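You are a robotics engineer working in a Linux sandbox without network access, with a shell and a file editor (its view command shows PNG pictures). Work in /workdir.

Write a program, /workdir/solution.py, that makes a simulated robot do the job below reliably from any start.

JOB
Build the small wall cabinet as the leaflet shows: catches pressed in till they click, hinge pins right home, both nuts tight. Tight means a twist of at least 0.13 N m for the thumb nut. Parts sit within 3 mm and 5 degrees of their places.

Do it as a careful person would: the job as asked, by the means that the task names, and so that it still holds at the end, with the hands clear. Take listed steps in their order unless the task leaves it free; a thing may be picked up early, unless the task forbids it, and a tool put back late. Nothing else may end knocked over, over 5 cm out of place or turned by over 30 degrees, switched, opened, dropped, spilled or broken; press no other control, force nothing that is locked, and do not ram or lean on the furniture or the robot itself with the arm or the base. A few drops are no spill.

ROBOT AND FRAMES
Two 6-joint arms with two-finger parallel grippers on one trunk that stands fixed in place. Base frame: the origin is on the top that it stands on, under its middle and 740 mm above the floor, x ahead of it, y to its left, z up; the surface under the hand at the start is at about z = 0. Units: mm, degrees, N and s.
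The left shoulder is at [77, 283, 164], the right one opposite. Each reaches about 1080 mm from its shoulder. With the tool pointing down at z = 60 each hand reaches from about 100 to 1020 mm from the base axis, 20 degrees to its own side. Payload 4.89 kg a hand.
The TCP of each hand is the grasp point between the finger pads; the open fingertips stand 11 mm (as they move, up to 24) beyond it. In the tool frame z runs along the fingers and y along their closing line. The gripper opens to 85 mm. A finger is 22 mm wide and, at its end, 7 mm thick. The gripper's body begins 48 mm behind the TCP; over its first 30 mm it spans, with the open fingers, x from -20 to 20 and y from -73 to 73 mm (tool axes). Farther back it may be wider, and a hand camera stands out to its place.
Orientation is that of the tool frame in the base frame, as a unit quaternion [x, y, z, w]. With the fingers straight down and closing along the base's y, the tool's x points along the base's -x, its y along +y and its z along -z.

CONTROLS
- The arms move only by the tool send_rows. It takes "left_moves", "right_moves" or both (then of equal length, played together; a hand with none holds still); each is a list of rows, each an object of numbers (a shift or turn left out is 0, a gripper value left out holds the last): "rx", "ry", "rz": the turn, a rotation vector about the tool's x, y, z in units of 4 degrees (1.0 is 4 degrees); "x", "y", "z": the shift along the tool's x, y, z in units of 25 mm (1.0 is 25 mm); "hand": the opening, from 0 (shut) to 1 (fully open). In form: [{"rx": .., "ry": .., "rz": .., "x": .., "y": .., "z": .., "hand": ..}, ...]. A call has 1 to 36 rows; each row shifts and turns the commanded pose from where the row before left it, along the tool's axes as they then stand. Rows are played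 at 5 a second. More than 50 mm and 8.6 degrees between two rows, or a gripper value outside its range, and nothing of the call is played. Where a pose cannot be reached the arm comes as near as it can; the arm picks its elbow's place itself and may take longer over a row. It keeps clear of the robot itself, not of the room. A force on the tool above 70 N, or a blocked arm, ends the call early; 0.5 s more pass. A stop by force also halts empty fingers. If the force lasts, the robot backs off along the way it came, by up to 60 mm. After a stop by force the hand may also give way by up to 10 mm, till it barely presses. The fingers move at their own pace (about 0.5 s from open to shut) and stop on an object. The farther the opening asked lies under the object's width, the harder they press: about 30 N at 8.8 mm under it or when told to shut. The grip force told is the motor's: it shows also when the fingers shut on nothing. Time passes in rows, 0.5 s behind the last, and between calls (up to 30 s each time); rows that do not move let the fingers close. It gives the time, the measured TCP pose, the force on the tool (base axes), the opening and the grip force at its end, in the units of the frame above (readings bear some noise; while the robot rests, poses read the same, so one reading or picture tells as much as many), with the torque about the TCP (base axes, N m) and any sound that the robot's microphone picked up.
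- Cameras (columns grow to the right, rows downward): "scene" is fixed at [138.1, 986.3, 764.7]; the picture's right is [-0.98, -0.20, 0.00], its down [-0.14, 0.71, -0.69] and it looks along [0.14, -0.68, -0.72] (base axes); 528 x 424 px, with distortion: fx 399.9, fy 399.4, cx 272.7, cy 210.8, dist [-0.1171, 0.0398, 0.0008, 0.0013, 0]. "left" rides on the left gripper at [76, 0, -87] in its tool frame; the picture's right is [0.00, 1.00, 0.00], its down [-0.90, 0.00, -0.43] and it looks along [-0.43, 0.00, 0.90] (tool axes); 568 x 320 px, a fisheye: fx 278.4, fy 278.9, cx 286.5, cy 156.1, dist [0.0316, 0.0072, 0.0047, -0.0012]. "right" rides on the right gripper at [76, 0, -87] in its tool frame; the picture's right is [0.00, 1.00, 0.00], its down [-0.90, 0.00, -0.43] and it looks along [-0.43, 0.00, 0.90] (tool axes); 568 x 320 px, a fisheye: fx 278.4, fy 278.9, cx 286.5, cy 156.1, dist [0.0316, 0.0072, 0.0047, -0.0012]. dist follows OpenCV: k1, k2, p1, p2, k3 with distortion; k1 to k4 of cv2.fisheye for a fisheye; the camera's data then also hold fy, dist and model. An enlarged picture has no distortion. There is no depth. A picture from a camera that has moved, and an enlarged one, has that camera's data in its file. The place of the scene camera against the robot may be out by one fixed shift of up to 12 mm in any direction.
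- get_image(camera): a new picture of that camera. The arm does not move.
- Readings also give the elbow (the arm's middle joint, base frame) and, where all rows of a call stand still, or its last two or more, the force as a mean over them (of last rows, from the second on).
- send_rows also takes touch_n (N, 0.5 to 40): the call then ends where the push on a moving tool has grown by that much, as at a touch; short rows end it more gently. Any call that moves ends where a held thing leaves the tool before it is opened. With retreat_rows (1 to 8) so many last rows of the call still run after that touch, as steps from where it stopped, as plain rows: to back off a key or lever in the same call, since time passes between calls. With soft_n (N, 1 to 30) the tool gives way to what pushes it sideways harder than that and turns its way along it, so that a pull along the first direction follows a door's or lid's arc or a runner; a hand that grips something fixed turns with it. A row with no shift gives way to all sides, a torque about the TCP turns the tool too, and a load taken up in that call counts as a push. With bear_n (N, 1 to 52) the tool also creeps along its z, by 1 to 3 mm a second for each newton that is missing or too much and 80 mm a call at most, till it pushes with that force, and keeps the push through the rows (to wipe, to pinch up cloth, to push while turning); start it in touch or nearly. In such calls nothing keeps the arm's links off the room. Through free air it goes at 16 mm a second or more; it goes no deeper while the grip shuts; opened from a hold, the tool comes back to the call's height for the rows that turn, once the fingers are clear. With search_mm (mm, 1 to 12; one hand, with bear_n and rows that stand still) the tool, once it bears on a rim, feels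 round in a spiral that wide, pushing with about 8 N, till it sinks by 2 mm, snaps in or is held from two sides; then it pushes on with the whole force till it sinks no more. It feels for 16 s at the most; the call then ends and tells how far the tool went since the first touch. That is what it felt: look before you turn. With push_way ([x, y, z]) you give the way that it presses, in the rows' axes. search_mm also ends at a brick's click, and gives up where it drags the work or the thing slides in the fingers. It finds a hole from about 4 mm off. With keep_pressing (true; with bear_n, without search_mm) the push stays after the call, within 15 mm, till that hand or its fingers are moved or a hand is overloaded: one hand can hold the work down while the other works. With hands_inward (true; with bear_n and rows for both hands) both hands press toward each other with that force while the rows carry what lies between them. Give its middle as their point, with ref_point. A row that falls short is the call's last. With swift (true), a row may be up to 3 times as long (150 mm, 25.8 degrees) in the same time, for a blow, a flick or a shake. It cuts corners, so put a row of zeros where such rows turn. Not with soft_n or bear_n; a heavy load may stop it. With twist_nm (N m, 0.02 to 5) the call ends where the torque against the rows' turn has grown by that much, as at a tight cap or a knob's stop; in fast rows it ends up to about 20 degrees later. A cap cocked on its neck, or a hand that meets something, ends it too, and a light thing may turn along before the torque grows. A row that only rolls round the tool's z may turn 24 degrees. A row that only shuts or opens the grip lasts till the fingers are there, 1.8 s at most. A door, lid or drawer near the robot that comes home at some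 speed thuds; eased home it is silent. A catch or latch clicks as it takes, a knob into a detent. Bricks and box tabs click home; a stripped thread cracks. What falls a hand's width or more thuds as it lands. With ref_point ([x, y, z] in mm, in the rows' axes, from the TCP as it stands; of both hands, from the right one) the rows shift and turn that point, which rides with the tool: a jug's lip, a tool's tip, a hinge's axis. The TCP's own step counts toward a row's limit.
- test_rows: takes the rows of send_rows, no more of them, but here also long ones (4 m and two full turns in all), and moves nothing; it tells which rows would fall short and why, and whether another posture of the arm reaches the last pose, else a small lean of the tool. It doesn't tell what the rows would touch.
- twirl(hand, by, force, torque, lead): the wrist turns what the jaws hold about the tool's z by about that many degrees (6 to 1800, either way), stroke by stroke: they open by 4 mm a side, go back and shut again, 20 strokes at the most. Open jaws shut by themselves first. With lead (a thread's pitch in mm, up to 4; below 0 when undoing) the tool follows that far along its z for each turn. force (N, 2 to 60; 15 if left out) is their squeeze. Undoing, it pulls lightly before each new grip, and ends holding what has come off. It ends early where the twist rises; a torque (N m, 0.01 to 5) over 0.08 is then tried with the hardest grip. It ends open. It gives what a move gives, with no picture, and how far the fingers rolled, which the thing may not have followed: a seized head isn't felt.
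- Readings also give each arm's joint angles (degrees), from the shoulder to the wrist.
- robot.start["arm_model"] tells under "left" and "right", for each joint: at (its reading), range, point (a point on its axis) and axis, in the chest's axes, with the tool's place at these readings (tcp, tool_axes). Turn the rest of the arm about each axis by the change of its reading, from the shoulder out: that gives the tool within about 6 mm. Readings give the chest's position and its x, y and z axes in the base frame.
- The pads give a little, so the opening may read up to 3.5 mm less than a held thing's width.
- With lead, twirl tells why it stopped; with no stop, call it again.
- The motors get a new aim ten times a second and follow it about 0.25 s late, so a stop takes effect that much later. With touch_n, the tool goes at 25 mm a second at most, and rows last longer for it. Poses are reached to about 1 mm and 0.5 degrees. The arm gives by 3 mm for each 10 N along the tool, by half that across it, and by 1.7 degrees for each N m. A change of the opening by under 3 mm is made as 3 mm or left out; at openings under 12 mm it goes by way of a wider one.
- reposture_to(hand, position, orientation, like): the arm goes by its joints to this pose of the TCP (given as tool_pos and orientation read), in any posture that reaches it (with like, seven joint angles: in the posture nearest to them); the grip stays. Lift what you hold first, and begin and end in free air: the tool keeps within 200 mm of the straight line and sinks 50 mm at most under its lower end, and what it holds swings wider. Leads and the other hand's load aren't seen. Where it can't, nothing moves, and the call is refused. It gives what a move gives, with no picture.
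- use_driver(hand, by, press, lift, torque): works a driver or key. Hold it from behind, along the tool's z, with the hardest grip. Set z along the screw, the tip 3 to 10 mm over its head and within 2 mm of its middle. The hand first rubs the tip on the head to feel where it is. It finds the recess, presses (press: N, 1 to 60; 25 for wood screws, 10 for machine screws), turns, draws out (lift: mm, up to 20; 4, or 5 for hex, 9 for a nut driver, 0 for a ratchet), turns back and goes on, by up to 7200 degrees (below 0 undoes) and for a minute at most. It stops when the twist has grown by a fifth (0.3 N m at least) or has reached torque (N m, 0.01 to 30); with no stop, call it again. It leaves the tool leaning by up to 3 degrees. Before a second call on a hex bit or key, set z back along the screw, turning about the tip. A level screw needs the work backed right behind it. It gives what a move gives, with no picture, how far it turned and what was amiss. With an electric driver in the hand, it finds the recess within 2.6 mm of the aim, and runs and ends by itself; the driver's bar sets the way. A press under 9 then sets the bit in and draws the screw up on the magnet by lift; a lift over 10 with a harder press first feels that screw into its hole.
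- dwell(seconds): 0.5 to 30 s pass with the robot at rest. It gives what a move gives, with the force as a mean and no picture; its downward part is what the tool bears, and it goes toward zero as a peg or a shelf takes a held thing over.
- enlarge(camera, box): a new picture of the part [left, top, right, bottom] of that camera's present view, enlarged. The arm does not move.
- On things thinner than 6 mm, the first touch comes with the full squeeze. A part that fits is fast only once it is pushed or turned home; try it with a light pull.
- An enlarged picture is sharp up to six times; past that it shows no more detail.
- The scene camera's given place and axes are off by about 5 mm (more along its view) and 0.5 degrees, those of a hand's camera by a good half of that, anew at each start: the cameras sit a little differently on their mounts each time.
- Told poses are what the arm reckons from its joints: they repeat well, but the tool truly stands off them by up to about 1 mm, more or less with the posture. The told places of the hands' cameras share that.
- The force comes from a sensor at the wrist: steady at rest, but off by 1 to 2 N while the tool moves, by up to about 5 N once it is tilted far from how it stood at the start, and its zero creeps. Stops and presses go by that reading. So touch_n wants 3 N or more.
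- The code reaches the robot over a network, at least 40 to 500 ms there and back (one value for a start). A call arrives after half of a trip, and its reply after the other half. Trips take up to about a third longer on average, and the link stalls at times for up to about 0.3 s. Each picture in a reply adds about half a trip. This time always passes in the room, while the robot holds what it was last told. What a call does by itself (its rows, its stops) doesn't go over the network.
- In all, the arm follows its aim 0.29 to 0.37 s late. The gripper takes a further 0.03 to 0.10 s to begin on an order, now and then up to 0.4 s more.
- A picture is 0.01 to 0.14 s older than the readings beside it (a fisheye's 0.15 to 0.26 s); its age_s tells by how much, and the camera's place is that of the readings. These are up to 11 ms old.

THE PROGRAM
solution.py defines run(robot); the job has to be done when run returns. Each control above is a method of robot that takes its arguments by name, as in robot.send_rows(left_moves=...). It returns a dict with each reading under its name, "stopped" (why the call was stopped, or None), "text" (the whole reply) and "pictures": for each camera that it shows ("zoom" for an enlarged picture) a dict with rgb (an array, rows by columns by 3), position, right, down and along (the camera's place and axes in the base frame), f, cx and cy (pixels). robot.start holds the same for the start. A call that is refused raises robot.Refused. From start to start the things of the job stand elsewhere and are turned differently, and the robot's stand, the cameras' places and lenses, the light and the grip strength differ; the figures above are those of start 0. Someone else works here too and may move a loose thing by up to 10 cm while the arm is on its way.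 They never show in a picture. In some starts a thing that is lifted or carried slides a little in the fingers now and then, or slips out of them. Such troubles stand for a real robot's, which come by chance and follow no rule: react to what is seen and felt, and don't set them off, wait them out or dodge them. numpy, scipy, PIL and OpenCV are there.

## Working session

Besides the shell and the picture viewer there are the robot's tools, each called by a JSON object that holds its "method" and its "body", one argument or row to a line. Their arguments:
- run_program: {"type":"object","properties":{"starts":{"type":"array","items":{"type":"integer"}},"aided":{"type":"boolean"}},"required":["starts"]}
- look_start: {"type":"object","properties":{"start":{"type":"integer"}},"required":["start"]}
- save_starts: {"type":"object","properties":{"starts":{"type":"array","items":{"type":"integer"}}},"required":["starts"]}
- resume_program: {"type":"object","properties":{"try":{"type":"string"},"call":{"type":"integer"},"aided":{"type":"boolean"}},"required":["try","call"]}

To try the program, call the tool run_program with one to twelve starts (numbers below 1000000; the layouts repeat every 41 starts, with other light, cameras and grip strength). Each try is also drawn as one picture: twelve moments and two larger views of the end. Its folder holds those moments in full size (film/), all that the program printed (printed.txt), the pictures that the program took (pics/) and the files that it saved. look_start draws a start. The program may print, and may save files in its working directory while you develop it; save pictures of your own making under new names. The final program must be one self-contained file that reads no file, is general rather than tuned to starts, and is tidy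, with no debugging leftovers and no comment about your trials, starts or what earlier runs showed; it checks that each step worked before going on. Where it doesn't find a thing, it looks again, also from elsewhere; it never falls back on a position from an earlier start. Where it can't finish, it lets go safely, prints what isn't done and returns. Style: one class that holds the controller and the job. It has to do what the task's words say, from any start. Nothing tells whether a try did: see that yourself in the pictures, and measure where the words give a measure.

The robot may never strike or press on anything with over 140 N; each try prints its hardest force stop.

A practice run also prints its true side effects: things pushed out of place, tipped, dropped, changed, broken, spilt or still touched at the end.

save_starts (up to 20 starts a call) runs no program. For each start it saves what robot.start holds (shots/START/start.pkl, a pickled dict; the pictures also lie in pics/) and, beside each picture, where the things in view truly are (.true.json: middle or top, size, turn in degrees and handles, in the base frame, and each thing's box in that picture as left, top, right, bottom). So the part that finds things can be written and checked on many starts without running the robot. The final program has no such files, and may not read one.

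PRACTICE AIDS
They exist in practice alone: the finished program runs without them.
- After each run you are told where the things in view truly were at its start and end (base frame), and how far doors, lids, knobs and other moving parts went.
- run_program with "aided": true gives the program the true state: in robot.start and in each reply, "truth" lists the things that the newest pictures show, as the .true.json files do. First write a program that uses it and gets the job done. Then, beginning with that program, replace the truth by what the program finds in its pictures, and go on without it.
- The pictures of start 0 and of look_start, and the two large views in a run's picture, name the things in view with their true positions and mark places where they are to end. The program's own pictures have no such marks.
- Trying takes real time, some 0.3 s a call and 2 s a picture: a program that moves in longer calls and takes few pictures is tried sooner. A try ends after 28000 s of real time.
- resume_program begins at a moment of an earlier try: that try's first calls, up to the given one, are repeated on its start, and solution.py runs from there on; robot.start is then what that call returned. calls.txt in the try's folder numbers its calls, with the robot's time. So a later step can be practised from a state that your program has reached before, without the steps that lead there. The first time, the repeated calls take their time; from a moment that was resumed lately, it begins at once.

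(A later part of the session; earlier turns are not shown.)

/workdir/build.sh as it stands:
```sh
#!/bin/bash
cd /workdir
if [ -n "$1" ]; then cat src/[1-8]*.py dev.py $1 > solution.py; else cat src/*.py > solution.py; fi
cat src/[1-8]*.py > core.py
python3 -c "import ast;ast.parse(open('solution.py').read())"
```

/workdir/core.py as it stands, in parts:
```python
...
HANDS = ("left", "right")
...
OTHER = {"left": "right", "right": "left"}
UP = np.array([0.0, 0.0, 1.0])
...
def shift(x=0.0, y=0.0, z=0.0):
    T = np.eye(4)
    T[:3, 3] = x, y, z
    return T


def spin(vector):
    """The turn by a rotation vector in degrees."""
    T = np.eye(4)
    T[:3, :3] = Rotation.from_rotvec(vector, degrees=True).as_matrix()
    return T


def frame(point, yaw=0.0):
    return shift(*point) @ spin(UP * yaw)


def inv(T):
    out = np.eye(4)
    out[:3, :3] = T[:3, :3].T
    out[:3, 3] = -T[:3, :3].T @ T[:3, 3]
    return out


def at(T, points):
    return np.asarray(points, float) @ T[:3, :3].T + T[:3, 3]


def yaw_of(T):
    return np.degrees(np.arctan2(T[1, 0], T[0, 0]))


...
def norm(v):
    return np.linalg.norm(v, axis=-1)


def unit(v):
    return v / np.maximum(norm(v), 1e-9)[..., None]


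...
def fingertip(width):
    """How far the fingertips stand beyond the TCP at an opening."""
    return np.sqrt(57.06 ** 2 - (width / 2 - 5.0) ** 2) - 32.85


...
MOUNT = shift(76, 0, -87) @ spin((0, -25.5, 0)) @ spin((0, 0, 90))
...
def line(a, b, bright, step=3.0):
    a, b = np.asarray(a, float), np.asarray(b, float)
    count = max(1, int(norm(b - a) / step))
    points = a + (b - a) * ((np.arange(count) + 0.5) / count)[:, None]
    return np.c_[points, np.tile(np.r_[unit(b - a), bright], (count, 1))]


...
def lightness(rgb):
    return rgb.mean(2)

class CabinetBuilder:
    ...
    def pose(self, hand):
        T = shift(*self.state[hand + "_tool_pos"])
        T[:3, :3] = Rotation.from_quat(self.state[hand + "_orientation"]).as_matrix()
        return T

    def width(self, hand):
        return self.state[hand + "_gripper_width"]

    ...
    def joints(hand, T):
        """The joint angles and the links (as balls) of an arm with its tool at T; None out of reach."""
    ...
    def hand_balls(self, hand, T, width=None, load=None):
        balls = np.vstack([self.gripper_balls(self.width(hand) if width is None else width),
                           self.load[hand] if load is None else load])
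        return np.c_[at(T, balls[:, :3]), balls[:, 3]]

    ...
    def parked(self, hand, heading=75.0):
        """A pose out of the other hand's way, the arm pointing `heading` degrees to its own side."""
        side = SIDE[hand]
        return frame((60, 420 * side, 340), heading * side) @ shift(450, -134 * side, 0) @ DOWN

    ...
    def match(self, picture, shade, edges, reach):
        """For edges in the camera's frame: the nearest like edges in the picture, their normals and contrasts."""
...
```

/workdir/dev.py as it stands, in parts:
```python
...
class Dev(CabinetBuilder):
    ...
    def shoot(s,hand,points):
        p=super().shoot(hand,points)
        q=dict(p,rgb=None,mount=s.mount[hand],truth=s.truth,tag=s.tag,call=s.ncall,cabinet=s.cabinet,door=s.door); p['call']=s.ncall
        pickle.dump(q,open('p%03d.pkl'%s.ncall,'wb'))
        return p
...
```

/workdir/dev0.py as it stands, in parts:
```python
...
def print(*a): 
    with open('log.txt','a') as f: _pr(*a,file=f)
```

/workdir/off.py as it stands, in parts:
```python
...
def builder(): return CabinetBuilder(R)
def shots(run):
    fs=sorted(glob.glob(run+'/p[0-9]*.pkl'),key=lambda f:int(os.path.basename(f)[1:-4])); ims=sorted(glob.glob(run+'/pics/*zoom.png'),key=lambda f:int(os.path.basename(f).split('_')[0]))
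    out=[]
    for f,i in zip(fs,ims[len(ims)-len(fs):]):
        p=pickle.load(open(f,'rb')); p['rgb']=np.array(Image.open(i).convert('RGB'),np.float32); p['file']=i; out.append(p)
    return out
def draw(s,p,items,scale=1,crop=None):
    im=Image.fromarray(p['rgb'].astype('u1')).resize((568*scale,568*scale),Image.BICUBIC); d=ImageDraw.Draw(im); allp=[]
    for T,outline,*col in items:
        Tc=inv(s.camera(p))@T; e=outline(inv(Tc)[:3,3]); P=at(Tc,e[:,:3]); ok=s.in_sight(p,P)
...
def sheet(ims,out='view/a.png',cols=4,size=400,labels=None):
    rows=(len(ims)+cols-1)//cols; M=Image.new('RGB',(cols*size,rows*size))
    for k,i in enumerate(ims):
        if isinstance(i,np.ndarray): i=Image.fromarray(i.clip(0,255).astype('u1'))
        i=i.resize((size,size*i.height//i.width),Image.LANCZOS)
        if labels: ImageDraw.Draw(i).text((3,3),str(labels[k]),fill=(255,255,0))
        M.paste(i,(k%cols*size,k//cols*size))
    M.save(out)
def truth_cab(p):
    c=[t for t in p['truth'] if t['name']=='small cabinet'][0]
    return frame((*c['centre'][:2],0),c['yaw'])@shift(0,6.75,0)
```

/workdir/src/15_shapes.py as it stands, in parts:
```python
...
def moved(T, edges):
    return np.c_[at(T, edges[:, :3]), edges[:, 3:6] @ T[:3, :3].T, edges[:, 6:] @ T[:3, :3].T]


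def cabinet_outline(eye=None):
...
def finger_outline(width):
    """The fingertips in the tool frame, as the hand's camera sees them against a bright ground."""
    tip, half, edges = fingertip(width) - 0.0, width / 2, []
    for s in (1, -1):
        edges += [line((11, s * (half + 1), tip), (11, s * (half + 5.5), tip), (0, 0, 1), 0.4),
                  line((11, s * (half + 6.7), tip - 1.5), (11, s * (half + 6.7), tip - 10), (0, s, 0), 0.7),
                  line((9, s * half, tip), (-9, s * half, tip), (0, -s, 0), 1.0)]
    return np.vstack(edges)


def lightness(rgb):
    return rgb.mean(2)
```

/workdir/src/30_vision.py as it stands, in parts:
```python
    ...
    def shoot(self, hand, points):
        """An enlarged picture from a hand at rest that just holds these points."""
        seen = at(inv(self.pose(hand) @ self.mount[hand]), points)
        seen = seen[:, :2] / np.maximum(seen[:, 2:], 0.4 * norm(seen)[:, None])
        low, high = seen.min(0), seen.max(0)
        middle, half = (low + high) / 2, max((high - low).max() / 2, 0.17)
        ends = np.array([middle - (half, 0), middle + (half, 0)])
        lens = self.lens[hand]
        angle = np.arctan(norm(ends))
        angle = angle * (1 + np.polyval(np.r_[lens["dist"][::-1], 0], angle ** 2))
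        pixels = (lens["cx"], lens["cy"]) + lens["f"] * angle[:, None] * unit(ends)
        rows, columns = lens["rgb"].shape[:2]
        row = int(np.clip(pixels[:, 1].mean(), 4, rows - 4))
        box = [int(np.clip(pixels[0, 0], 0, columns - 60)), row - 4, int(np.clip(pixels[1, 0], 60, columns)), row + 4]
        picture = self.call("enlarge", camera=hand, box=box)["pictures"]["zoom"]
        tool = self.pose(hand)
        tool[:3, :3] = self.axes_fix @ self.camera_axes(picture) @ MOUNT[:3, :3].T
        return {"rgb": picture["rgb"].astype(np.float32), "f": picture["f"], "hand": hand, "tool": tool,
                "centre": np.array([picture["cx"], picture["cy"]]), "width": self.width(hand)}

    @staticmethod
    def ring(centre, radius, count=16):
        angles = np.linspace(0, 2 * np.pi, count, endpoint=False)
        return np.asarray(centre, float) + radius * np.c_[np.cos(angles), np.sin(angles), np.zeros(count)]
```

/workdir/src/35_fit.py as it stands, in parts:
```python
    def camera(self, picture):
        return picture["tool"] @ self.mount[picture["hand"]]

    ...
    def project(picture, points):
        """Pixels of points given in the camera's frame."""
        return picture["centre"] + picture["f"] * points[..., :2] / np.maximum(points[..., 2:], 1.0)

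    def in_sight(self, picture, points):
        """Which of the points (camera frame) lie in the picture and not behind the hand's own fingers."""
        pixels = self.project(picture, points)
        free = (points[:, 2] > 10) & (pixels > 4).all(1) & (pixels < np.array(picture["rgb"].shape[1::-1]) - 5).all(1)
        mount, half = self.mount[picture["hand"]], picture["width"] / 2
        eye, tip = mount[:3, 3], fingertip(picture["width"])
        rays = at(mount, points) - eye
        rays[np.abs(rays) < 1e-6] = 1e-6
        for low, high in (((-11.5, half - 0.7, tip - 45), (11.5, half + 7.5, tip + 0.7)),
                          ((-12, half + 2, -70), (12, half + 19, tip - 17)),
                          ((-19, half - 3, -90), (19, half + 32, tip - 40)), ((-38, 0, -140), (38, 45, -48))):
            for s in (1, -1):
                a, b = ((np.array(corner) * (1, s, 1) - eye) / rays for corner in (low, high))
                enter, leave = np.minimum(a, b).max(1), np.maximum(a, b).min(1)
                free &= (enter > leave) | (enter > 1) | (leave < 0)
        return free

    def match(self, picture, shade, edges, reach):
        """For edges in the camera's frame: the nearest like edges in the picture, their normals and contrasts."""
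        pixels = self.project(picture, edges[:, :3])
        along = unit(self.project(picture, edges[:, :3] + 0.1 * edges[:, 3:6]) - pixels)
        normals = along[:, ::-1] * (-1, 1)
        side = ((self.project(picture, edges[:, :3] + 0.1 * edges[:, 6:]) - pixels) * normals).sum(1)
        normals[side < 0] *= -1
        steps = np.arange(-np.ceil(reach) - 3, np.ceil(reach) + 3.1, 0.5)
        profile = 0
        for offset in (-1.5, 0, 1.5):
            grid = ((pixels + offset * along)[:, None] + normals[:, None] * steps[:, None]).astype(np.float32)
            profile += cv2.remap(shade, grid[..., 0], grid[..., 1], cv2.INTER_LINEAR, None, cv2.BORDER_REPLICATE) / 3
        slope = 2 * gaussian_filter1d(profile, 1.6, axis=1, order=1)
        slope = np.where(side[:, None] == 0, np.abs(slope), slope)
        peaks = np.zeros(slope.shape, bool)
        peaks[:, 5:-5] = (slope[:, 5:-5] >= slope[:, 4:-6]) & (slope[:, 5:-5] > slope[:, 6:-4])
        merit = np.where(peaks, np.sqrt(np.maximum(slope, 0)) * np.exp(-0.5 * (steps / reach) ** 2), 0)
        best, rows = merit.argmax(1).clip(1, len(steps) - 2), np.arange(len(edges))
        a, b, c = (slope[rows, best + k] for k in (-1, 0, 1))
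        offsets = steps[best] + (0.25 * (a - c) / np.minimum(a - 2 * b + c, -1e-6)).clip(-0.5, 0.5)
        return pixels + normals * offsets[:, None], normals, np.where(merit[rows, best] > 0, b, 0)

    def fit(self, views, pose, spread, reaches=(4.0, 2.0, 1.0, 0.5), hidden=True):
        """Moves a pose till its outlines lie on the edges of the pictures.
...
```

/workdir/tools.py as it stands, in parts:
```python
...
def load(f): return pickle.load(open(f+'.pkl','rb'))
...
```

View /workdir/view/a.png

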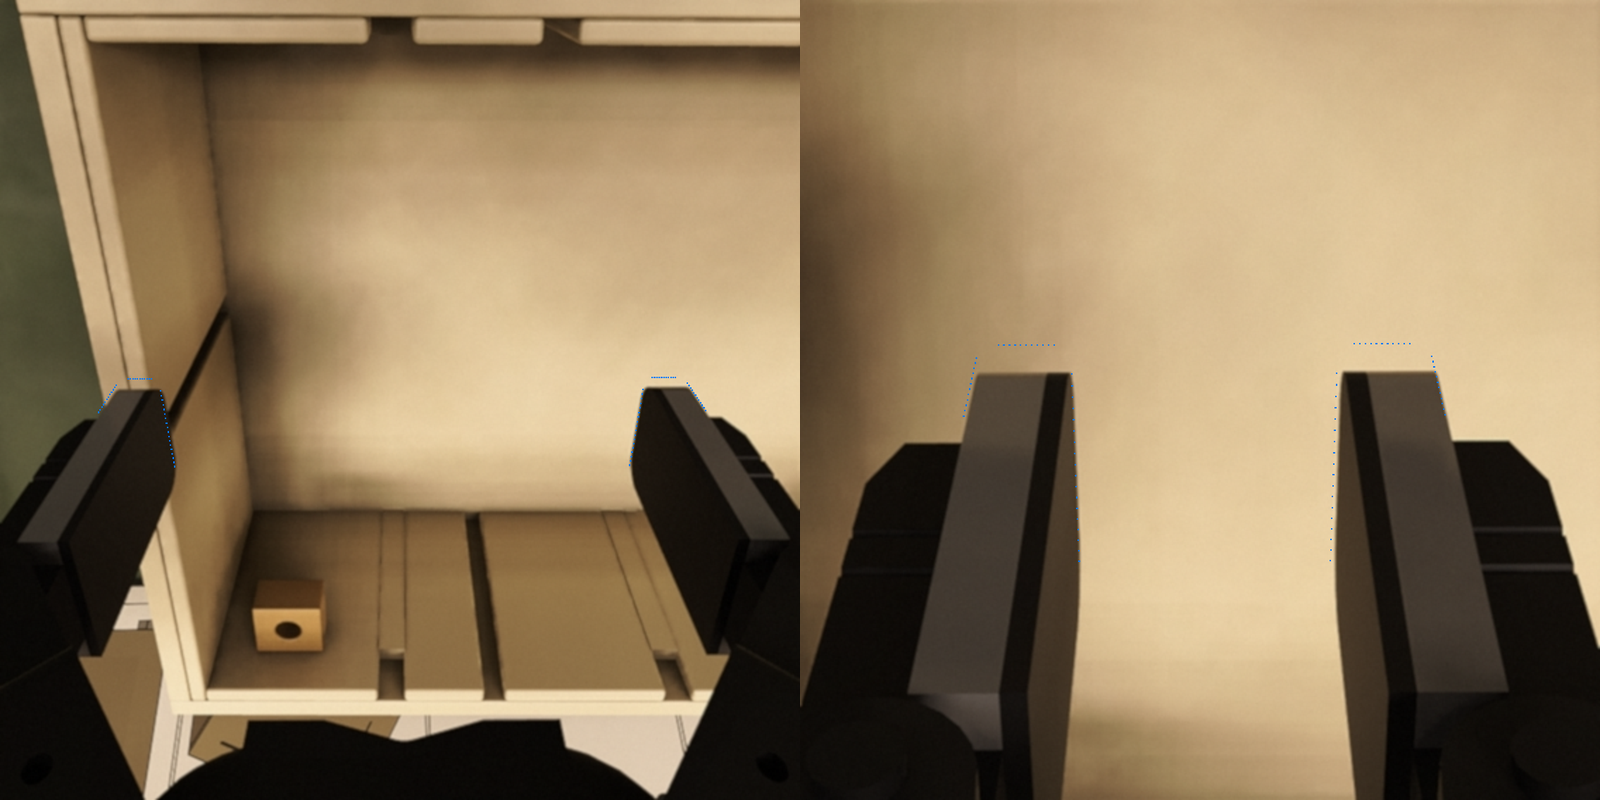

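```bash
cd /workdir && python3 - <<'EOF'
import re
s=open('src/35_fit.py').read()
a=s.index('    def in_sight'); b=s.index('    def match')
s=s[:a]+'''    def free_view(self, picture):
        """The mask of a picture's pixels that neither the robot nor its load hides."""
        hand = picture["hand"]
        balls = []
        for h, T in ((hand, picture["tool"]), (OTHER[hand], self.pose(OTHER[hand]))):
            arm = self.joints(h, T)
            balls += [self.hand_balls(h, T) + (0, 0, 0, 2.0 if h in self.calibrated else 6.0)]
            balls += [links + (0, 0, 0, 14.0) for links in (arm or ())[1:2 if h == hand else 4]]
        balls = np.vstack(balls)
        centres = at(inv(self.camera(picture)), balls[:, :3])
        mask = np.ones(picture["rgb"].shape[:2], np.uint8)
        for centre, radius in zip(centres, balls[:, 3]):
            if centre[2] > radius + 4:
                across = unit(np.cross(centre, (1.0, 0.0, 0.0)))
                rim = at(np.c_[across, np.cross(unit(centre), across), centre, centre], self.ring((0, 0, 0), radius))
                cv2.fillConvexPoly(mask, self.project(picture, rim).clip(-4000, 4000).astype(np.int32), 0)
        mask[:4], mask[-4:], mask[:, :4], mask[:, -4:] = 0, 0, 0, 0
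        return mask

    def in_sight(self, picture, points):
        """Which of the points (camera frame) the picture shows."""
        pixels = self.project(picture, points).clip(0, np.array(picture["free"].shape[::-1]) - 1).astype(int)
        return (points[..., 2] > 10) & (picture["free"][pixels[..., 1], pixels[..., 0]] > 0)

    def flatten(self, picture, image, centre, cells, scale):
        """An image of the picture as a map of the level plane round a centre, and where that map holds."""
        steps = np.arange(-cells, cells + 1) * scale
        points = np.asarray(centre, float) + np.dstack([*np.meshgrid(steps, steps), np.zeros((len(steps),) * 2)])
        points = at(inv(self.camera(picture)), points)
        blur = 0.4 * scale * picture["f"] / max(self.camera(picture)[2, 3] - centre[2], 50.0)
        pixels = self.project(picture, points).astype(np.float32)
        flat = cv2.remap(cv2.GaussianBlur(image, (0, 0), blur), pixels[..., 0], pixels[..., 1], cv2.INTER_LINEAR,
                         None, cv2.BORDER_REPLICATE)
        return flat, self.in_sight(picture, points)

    def scan(self, pictures, shade, edges, pose, radius, turns, scale, count=1):
        """The best places (score, pose) of a level outline, within a radius of the pose and turned from it."""
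        margin = int(norm(edges[:, :2]).max() / scale) + 2
        cells = margin + int(radius / scale)
        centre = at(pose, (0, 0, edges[:, 2].mean()))
        maps = np.zeros((3, 2 * cells + 1, 2 * cells + 1), np.float32)
        for picture in pictures:
            flat, seen = self.flatten(picture, shade(picture["rgb"]), centre, cells, scale)
            flat = cv2.GaussianBlur(flat, (0, 0), 0.8)
            slope = np.array(np.gradient(flat)[::-1])
            maps += np.r_[slope / (np.hypot(*slope) + 0.03 * np.abs(flat) + 1.0), [np.ones_like(flat)]] * seen
        maps /= np.maximum(maps[2], 1)
        scores = []
        for turn in turns:
            turned = moved(spin(UP * (yaw_of(pose) + turn)), edges)
            cell = tuple(np.round(turned[:, 1::-1] / scale + margin).astype(int).T)
            sums = []
            for layer, values in zip(maps, (*unit(turned[:, 6:8]).T, 1.0)):
                template = np.zeros((2 * margin + 1,) * 2, np.float32)
                np.add.at(template, cell, values)
                sums.append(cv2.matchTemplate(layer, template, cv2.TM_CCORR))
            scores.append((sums[0] + sums[1]) / np.maximum(sums[2], 0.6 * len(edges)))
        best, which = np.max(scores, 0), np.argmax(scores, 0)
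        rows, columns = np.nonzero(best >= cv2.dilate(best, np.ones((2 * int(6 / scale) + 3,) * 2)))
        order = np.argsort(-best[rows, columns])[:count]
        return [(float(best[r, c]), shift(*(np.array([c, r]) - cells + margin) * scale) @ pose
                 @ spin(UP * turns[which[r, c]])) for r, c in zip(rows[order], columns[order])]

'''+s[b:]
open('src/35_fit.py','w').write(s)
s=open('src/30_vision.py').read()
s=s.replace('''        return {"rgb": picture["rgb"].astype(np.float32), "f": picture["f"], "hand": hand, "tool": tool,
                "centre": np.array([picture["cx"], picture["cy"]]), "width": self.width(hand)}
''','''        picture = {"rgb": picture["rgb"].astype(np.float32), "f": picture["f"], "hand": hand, "tool": tool,
                   "centre": np.array([picture["cx"], picture["cy"]]), "width": self.width(hand)}
        picture["free"] = self.free_view(picture)
        return picture
''')
open('src/30_vision.py','w').write(s)
s=open('dev.py').read()
s=s.replace("q=dict(p,rgb=None,","q=dict(p,rgb=None,free=np.packbits(p['free']),")
open('dev.py','w').write(s)
s=open('off.py').read()
s=s.replace("p['file']=i; out.append(p)","""p['file']=i; out.append(p)
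        if 'free' in p: p['free']=np.unpackbits(p['free']).reshape(568,568)
        else:
            s=builder(); s.state=dict(s.state); h=p['hand']; o=OTHER[h]; s.state[h+'_gripper_width']=p['width']; T=s.parked(o)
            s.state[o+'_tool_pos']=T[:3,3]; s.state[o+'_orientation']=Rotation.from_matrix(T[:3,:3]).as_quat(); p['free']=s.free_view(p)""")
open('off.py','w').write(s)
s=open('src/15_shapes.py').read()
s=s.replace("fingertip(width) - 0.0","fingertip(width) - 2.7")
open('src/15_shapes.py','w').write(s)
EOF
./build.sh exp.py; cat > t.py <<'EOF'
from off import *
import time
from scipy.optimize import least_squares
s=builder(); res=[]; fing=[]
for run in sorted(glob.glob('runs/012_*')):
    P=shots(run)
    for h in HANDS:
        c=[p for p in P if p['hand']==h and p['tag'].startswith('cal')]
        if not c: continue
        s.mount[h]=MOUNT
        sc=[s.scan([p],lightness,cabinet_outline(),truth_cab(p),20,np.arange(-2,2.1,.5),1.5)[0] for p in c[:3]]
        fits=[s.fit([(p,lightness,cabinet_outline)],q[1],(5,5,5,1,1,2),(3,2,1,.5,.5)) for p,q in zip(c[:3],sc)]
        obs=[inv(s.camera(p))@f[0] for p,f in zip(c,fits)]
        def r(x):
            M=shift(*x[:3])@MOUNT@spin(x[3:6]); C=frame((x[6],x[7],0),x[8]); o=[]
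            for p,O in zip(c,obs):
                E=inv(C@shift(z=85))@p['tool']@M@O@shift(z=85); o+=[E[:3,3],Rotation.from_matrix(E[:3,:3]).as_rotvec(degrees=True)*4]
            return np.r_[np.concatenate(o),x[3:6]*.3]
        C=fits[0][0]; q=least_squares(r,np.r_[np.zeros(6),C[:2,3],yaw_of(C)])
        print(run[-7:],h[0],np.array([f[0] for f in sc]),np.array([f[1] for f in fits]),q.x[:6],'res',np.abs(q.fun).max().round(2),end=' ')
        s.mount[h]=M=shift(*q.x[:3])@MOUNT@spin(q.x[3:6])
        for p in c[3:]:
            F,sh=s.fit([(p,lightness,lambda e:finger_outline(p['width']))],p['tool'],(3,3,3,0,0,1),(2,1,.5,.3),hidden=False)
            E=inv(p['tool'])@F; print('|',E[:3,3],round(yaw_of(E),2),round(sh,2),end='')
        print(); res.append((run,h,M))
pickle.dump(res,open('mounts.pkl','wb'))
sheet([p['rgb']*(.4+.6*p['free'][...,None]) for p in P[:4]+c[:2]+c[3:]])
EOF
time python3 t.py
```

```text
start11 l [0.83 0.84 0.85] [1. 1. 1.] [ 0.05 -1.69 -0.8  -0.09 -0.04  0.06] res 0.69 | [-2.41  0.1   2.42] -0.12 0.66| [-1.15  0.16 -0.02] -0.17 0.59
start11 r [0.84 0.86 0.85] [0.99 1.   1.  ] [ 0.63 -2.6   0.81 -0.06 -0.05  0.03] res 0.37 | [-2.66 -0.15  3.38] -0.1 0.65| [-0.95 -0.07  0.21] -0.15 0.77
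start12 l [0.77 0.78 0.77] [0.99 0.99 0.99] [-0.7  -1.19 -2.83 -0.08  0.3   0.29] res 0.14 | [-2.48  0.23  3.19] 0.19 0.66| [-0.84  0.34  0.04] 0.18 0.77
start12 r [0.72 0.72 0.71] [0.95 0.98 0.99] [ 4.28  3.61 -3.69 -0.07  0.2   0.19] res 0.34 | [-2.68  0.21  3.19] 0.16 0.7| [-0.45  0.21 -0.86] 0.2 0.77
start13 l [0.84 0.86 0.86] [1. 1. 1.] [ 0.28  0.9   0.3  -0.21  0.04 -0.07] res 0.2 | [-2.61 -0.1   2.97] 0.02 0.67| [-1.26 -0.08  0.53] 0.03 0.61
start13 r [0.84 0.85 0.85] [1. 1. 1.] [-1.59 -1.77  2.14 -0.01  0.04 -0.09] res 0.14 | [-2.64  0.04  3.48] -0.0 0.66| [-0.82  0.13  0.14] -0.05 0.77
start17 l [0.85 0.86 0.85] [1. 1. 1.] [-0.85  3.38  1.63 -0.15  0.01  0.19] res 0.28 | [-2.55 -0.01  2.95] 0.08 0.65| [-0.99 -0.03  0.17] 0.16 0.77
start17 r [0.84 0.86 0.85] [1. 1. 1.] [ 0.41  0.35  2.01  0.06  0.15 -0.39] res 0.24 | [-2.6   0.15  3.43] -0.34 0.63| [-0.82  0.16  0.26] -0.32 0.61
_start2 l [0.85 0.85 0.85] [1. 1. 1.] [ 2.05 -2.18 -2.76  0.   -0.02  0.05] res 0.35 | [-2.72  0.3   3.25] -0.04 0.66| [-1.05  0.4   0.19] -0.07 0.77
start20 l [0.62 0.63 0.64] [1. 1. 1.] [-3.58  2.82  5.25 -0.06  0.09  0.02] res 0.22 | [-2.84  0.04  3.53] 0.06 0.63| [-0.72  0.05 -0.25] 0.07 0.78
start20 r [0.79 0.79 0.78] [1. 1. 1.] [-3.99  0.27  3.67  0.03  0.13  0.07] res 0.24 | [-2.84  0.15  3.45] -0.1 0.65| [-1.34  0.2   0.63] -0.12 0.59
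_start5 l [0.77 0.76 0.75] [1. 1. 1.] [-1.32 -1.47 -3.38  0.02  0.05 -0.29] res 0.5 | [-1.79 -0.05  2.71] 0.39 0.55| [-0.71  0.03 -0.44] -0.38 0.79
_start5 r [0.85 0.84 0.85] [1.   1.   0.98] [ 1.79  3.29  2.08  0.03 -0.03 -0.11] res 0.28 | [-0.97  0.02  3.52] 1.1 0.57| [-0.41  0.05 -0.04] 0.08 0.78
_start9 l [0.8  0.78 0.77] [0.99 0.96 0.99] [-0.77  1.53  2.93 -0.16 -0.28  0.33] res 0.33 | [-2.11  0.11  3.16] 0.09 0.6| [-0.27  0.09 -0.16] 0.1 0.79
_start9 r [0.66 0.64 0.67] [0.98 1.   1.  ] [ 2.62 -0.   -4.74  0.01 -0.    0.17] res 0.37 | [-2.5   0.14  3.27] -0.07 0.61| [-0.46  0.15 -0.5 ] -0.06 0.98
real	0m25.442s
user	0m23.817s
sys	0m1.647s
```

View /workdir/view/a.png

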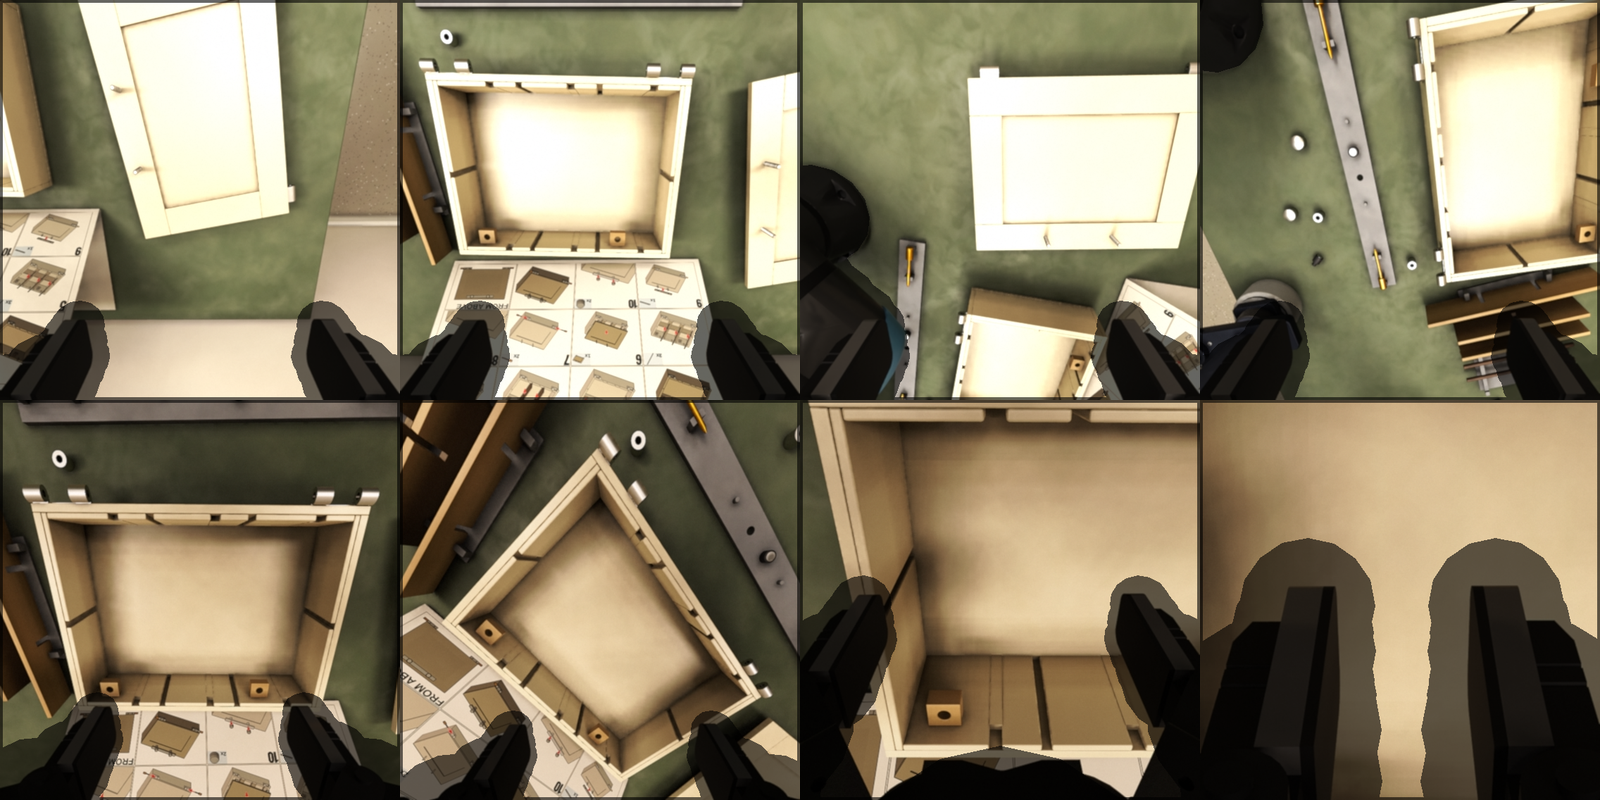

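```bash
cd /workdir && cat > t.py <<'EOF'
from off import *
s=builder(); rows={3:[],4:[]}
cache={}
for run,h,M in pickle.load(open('mounts.pkl','rb')):
    if run not in cache: cache={run:shots(run)}
    c=[p for p in cache[run] if p['hand']==h and p['tag'].startswith('cal')]
    s.mount[h]=M
    F,sh=s.fit([(c[4],lightness,lambda e:finger_outline(c[4]['width']))],c[4]['tool'],(0,0,0,0,0,1),(1,.5,.3),hidden=False)
    for k in (3,4):
        p=c[k]; w=p['width']; tip=fingertip(w)-2.7; half=w/2; o=[]
        for sg in(1,-1):
            r=[]
            for e,ax,val,out in ((line((11,sg*(half+1),tip),(11,sg*(half+5.5),tip),(0,0,1),.4),0,11,2),
                      (line((11,sg*(half+6.7),tip-2),(11,sg*(half+6.7),tip-6),(0,sg,0),.5),0,11,1),
                      (line((11,sg*(half+6.7),tip-6),(11,sg*(half+6.7),tip-10),(0,sg,0),.5),0,11,1),
                      (line((9,sg*half,tip),(3,sg*half,tip),(0,-sg,0),.5),2,tip,1),(line((-3,sg*half,tip),(-9,sg*half,tip),(0,-sg,0),.5),2,tip,1)):
                uv,n,g=s.match(p,np.ascontiguousarray(lightness(p['rgb'])),moved(inv(M),e),1.5*p['f']/120)
                d=np.c_[(uv-p['centre'])/p['f'],np.ones(len(uv))]@M[:3,:3].T; P=M[:3,3]+d*((val-M[ax,3])/d[:,ax])[:,None]
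                r.append(np.median(P[:,2])-fingertip(w) if out==2 else np.median(P[:,1])*sg)
            o.append(r)
        o=np.array(o); rows[k].append(np.r_[w,o.mean(0)])
for k in rows:
    a=np.array(rows[k]); print(a); print('med',np.median(a,0),'sd',a.std(0))
EOF
python3 t.py
```

```text
[[85.3  -3.75 49.13 49.14 41.59 41.71]
 [85.3  -3.07 48.99 49.26 41.16 41.32]
 [85.3  -3.23 49.01 49.1  41.29 41.43]
 [85.3  -3.29 49.04 49.01 41.3  41.44]
 [85.1  -3.45 48.87 48.89 41.25 41.37]
 [85.1  -3.03 48.87 49.01 40.99 41.16]
 [85.1  -3.44 48.52 49.51 41.24 41.38]
 [85.1  -2.92 48.6  48.58 41.03 41.22]
 [85.2  -3.37 48.88 48.96 41.22 41.33]
 [85.2  -3.28 48.76 48.76 41.88 41.15]
 [85.2  -3.41 48.72 48.86 41.04 41.18]
 [85.   -3.94 48.92 48.99 41.35 41.45]
 [85.   -2.57 49.01 49.36 40.91 41.18]
 [85.2  -2.54 49.28 49.55 41.16 41.45]
 [85.2  -3.05 48.94 49.14 41.28 41.41]]
med [85.2  -3.28 48.92 49.01 41.24 41.37] sd [0.1  0.37 0.19 0.26 0.23 0.15]
[[20.2  -4.63 16.51 16.52  9.83  9.84]
 [20.2  -4.04 16.58 16.58  9.83  9.85]
 [20.4  -4.1  16.7  16.7   9.98  9.99]
 [20.   -4.28 16.61 16.61  9.88  9.89]
 [20.5  -4.24 16.64 16.63  9.95  9.97]
 [20.1  -3.93 16.55 16.55  9.8   9.82]
 [20.3  -4.17 16.61 16.61  9.92  9.94]
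 [20.   -3.77 16.5  16.5   9.74  9.76]
 [20.4  -4.23 16.66 16.66  9.96  9.98]
 [19.5  -4.14 16.28 16.27  9.58  9.6 ]
 [20.5  -4.32 16.59 16.59  9.92  9.93]
 [19.5  -4.36 16.29 16.29  9.62  9.63]
 [19.5  -3.38 16.37 16.37  9.56  9.6 ]
 [20.4  -3.3  16.84 16.85 10.01 10.06]
 [19.6  -3.97 16.41 16.41  9.69  9.72]]
med [20.2  -4.14 16.58 16.58  9.83  9.85] sd [0.36 0.34 0.15 0.15 0.14 0.14]
```

```bash
cd /workdir && python3 - <<'EOF'
s=open('src/15_shapes.py').read()
a=s.index('    tip, half, edges = fingertip'); b=s.index('def lightness')
s=s[:a]+'''    tip, half, edges = fingertip(width) + 0.1, width / 2, []
    for s in (1, -1):
        edges += [line((8.5, s * (half + 1), tip), (8.5, s * (half + 5.5), tip), (0, 0, 1), 0.4),
                  line((10.7, s * (half + 6.6), tip - 6), (10.7, s * (half + 6.6), tip - 14), (0, s, 0), 0.7),
                  line((6, s * half, tip), (-6, s * half, tip), (0, -s, 0), 1.0)]
    return np.vstack(edges)


'''+s[b:]
open('src/15_shapes.py','w').write(s)
EOF
./build.sh exp.py; cat > t.py <<'EOF'
from off import *
s=builder(); ims=[]; labs=[]
for run in sorted(glob.glob('runs/012_*')):
    P=[p for p in shots(run) if p['tag']=='survey']
    K={}
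    for p in P:
        for t in p['truth']: K[(t['name'],tuple(t['centre']))]=t
    k=0
    for t in sorted(K.values(),key=lambda t:t['name']):
        if t['name'] not in('spacer','thumb nut','magnet catch'): continue
        c=np.array(t['centre']); v=[]
        for p in P:
            C=s.camera(p); q=at(inv(C),c[None])
            if s.in_sight(p,q)[0]: v.append((np.degrees(np.arctan2(norm(C[:2,3]-c[:2]),C[2,3])),p))
        v.sort(key=lambda a:a[0])
        for j in range(2):
            if j<len(v):
                f,m=s.flatten(v[j][1],v[j][1]['rgb'],c,40,.6); ims.append(f); labs.append('%s %s %d'%(run[14:],t['name'][:3],v[j][0]))
            else: ims.append(np.zeros((9,9,3))); labs.append(t['name'][:3]+str(c[:2]))
            k+=1
    while k<12: ims.append(np.zeros((9,9,3))); labs.append(''); k+=1
sheet(ims,cols=12,size=130,labels=labs)
EOF
python3 t.py
```

```text
(no output)
```

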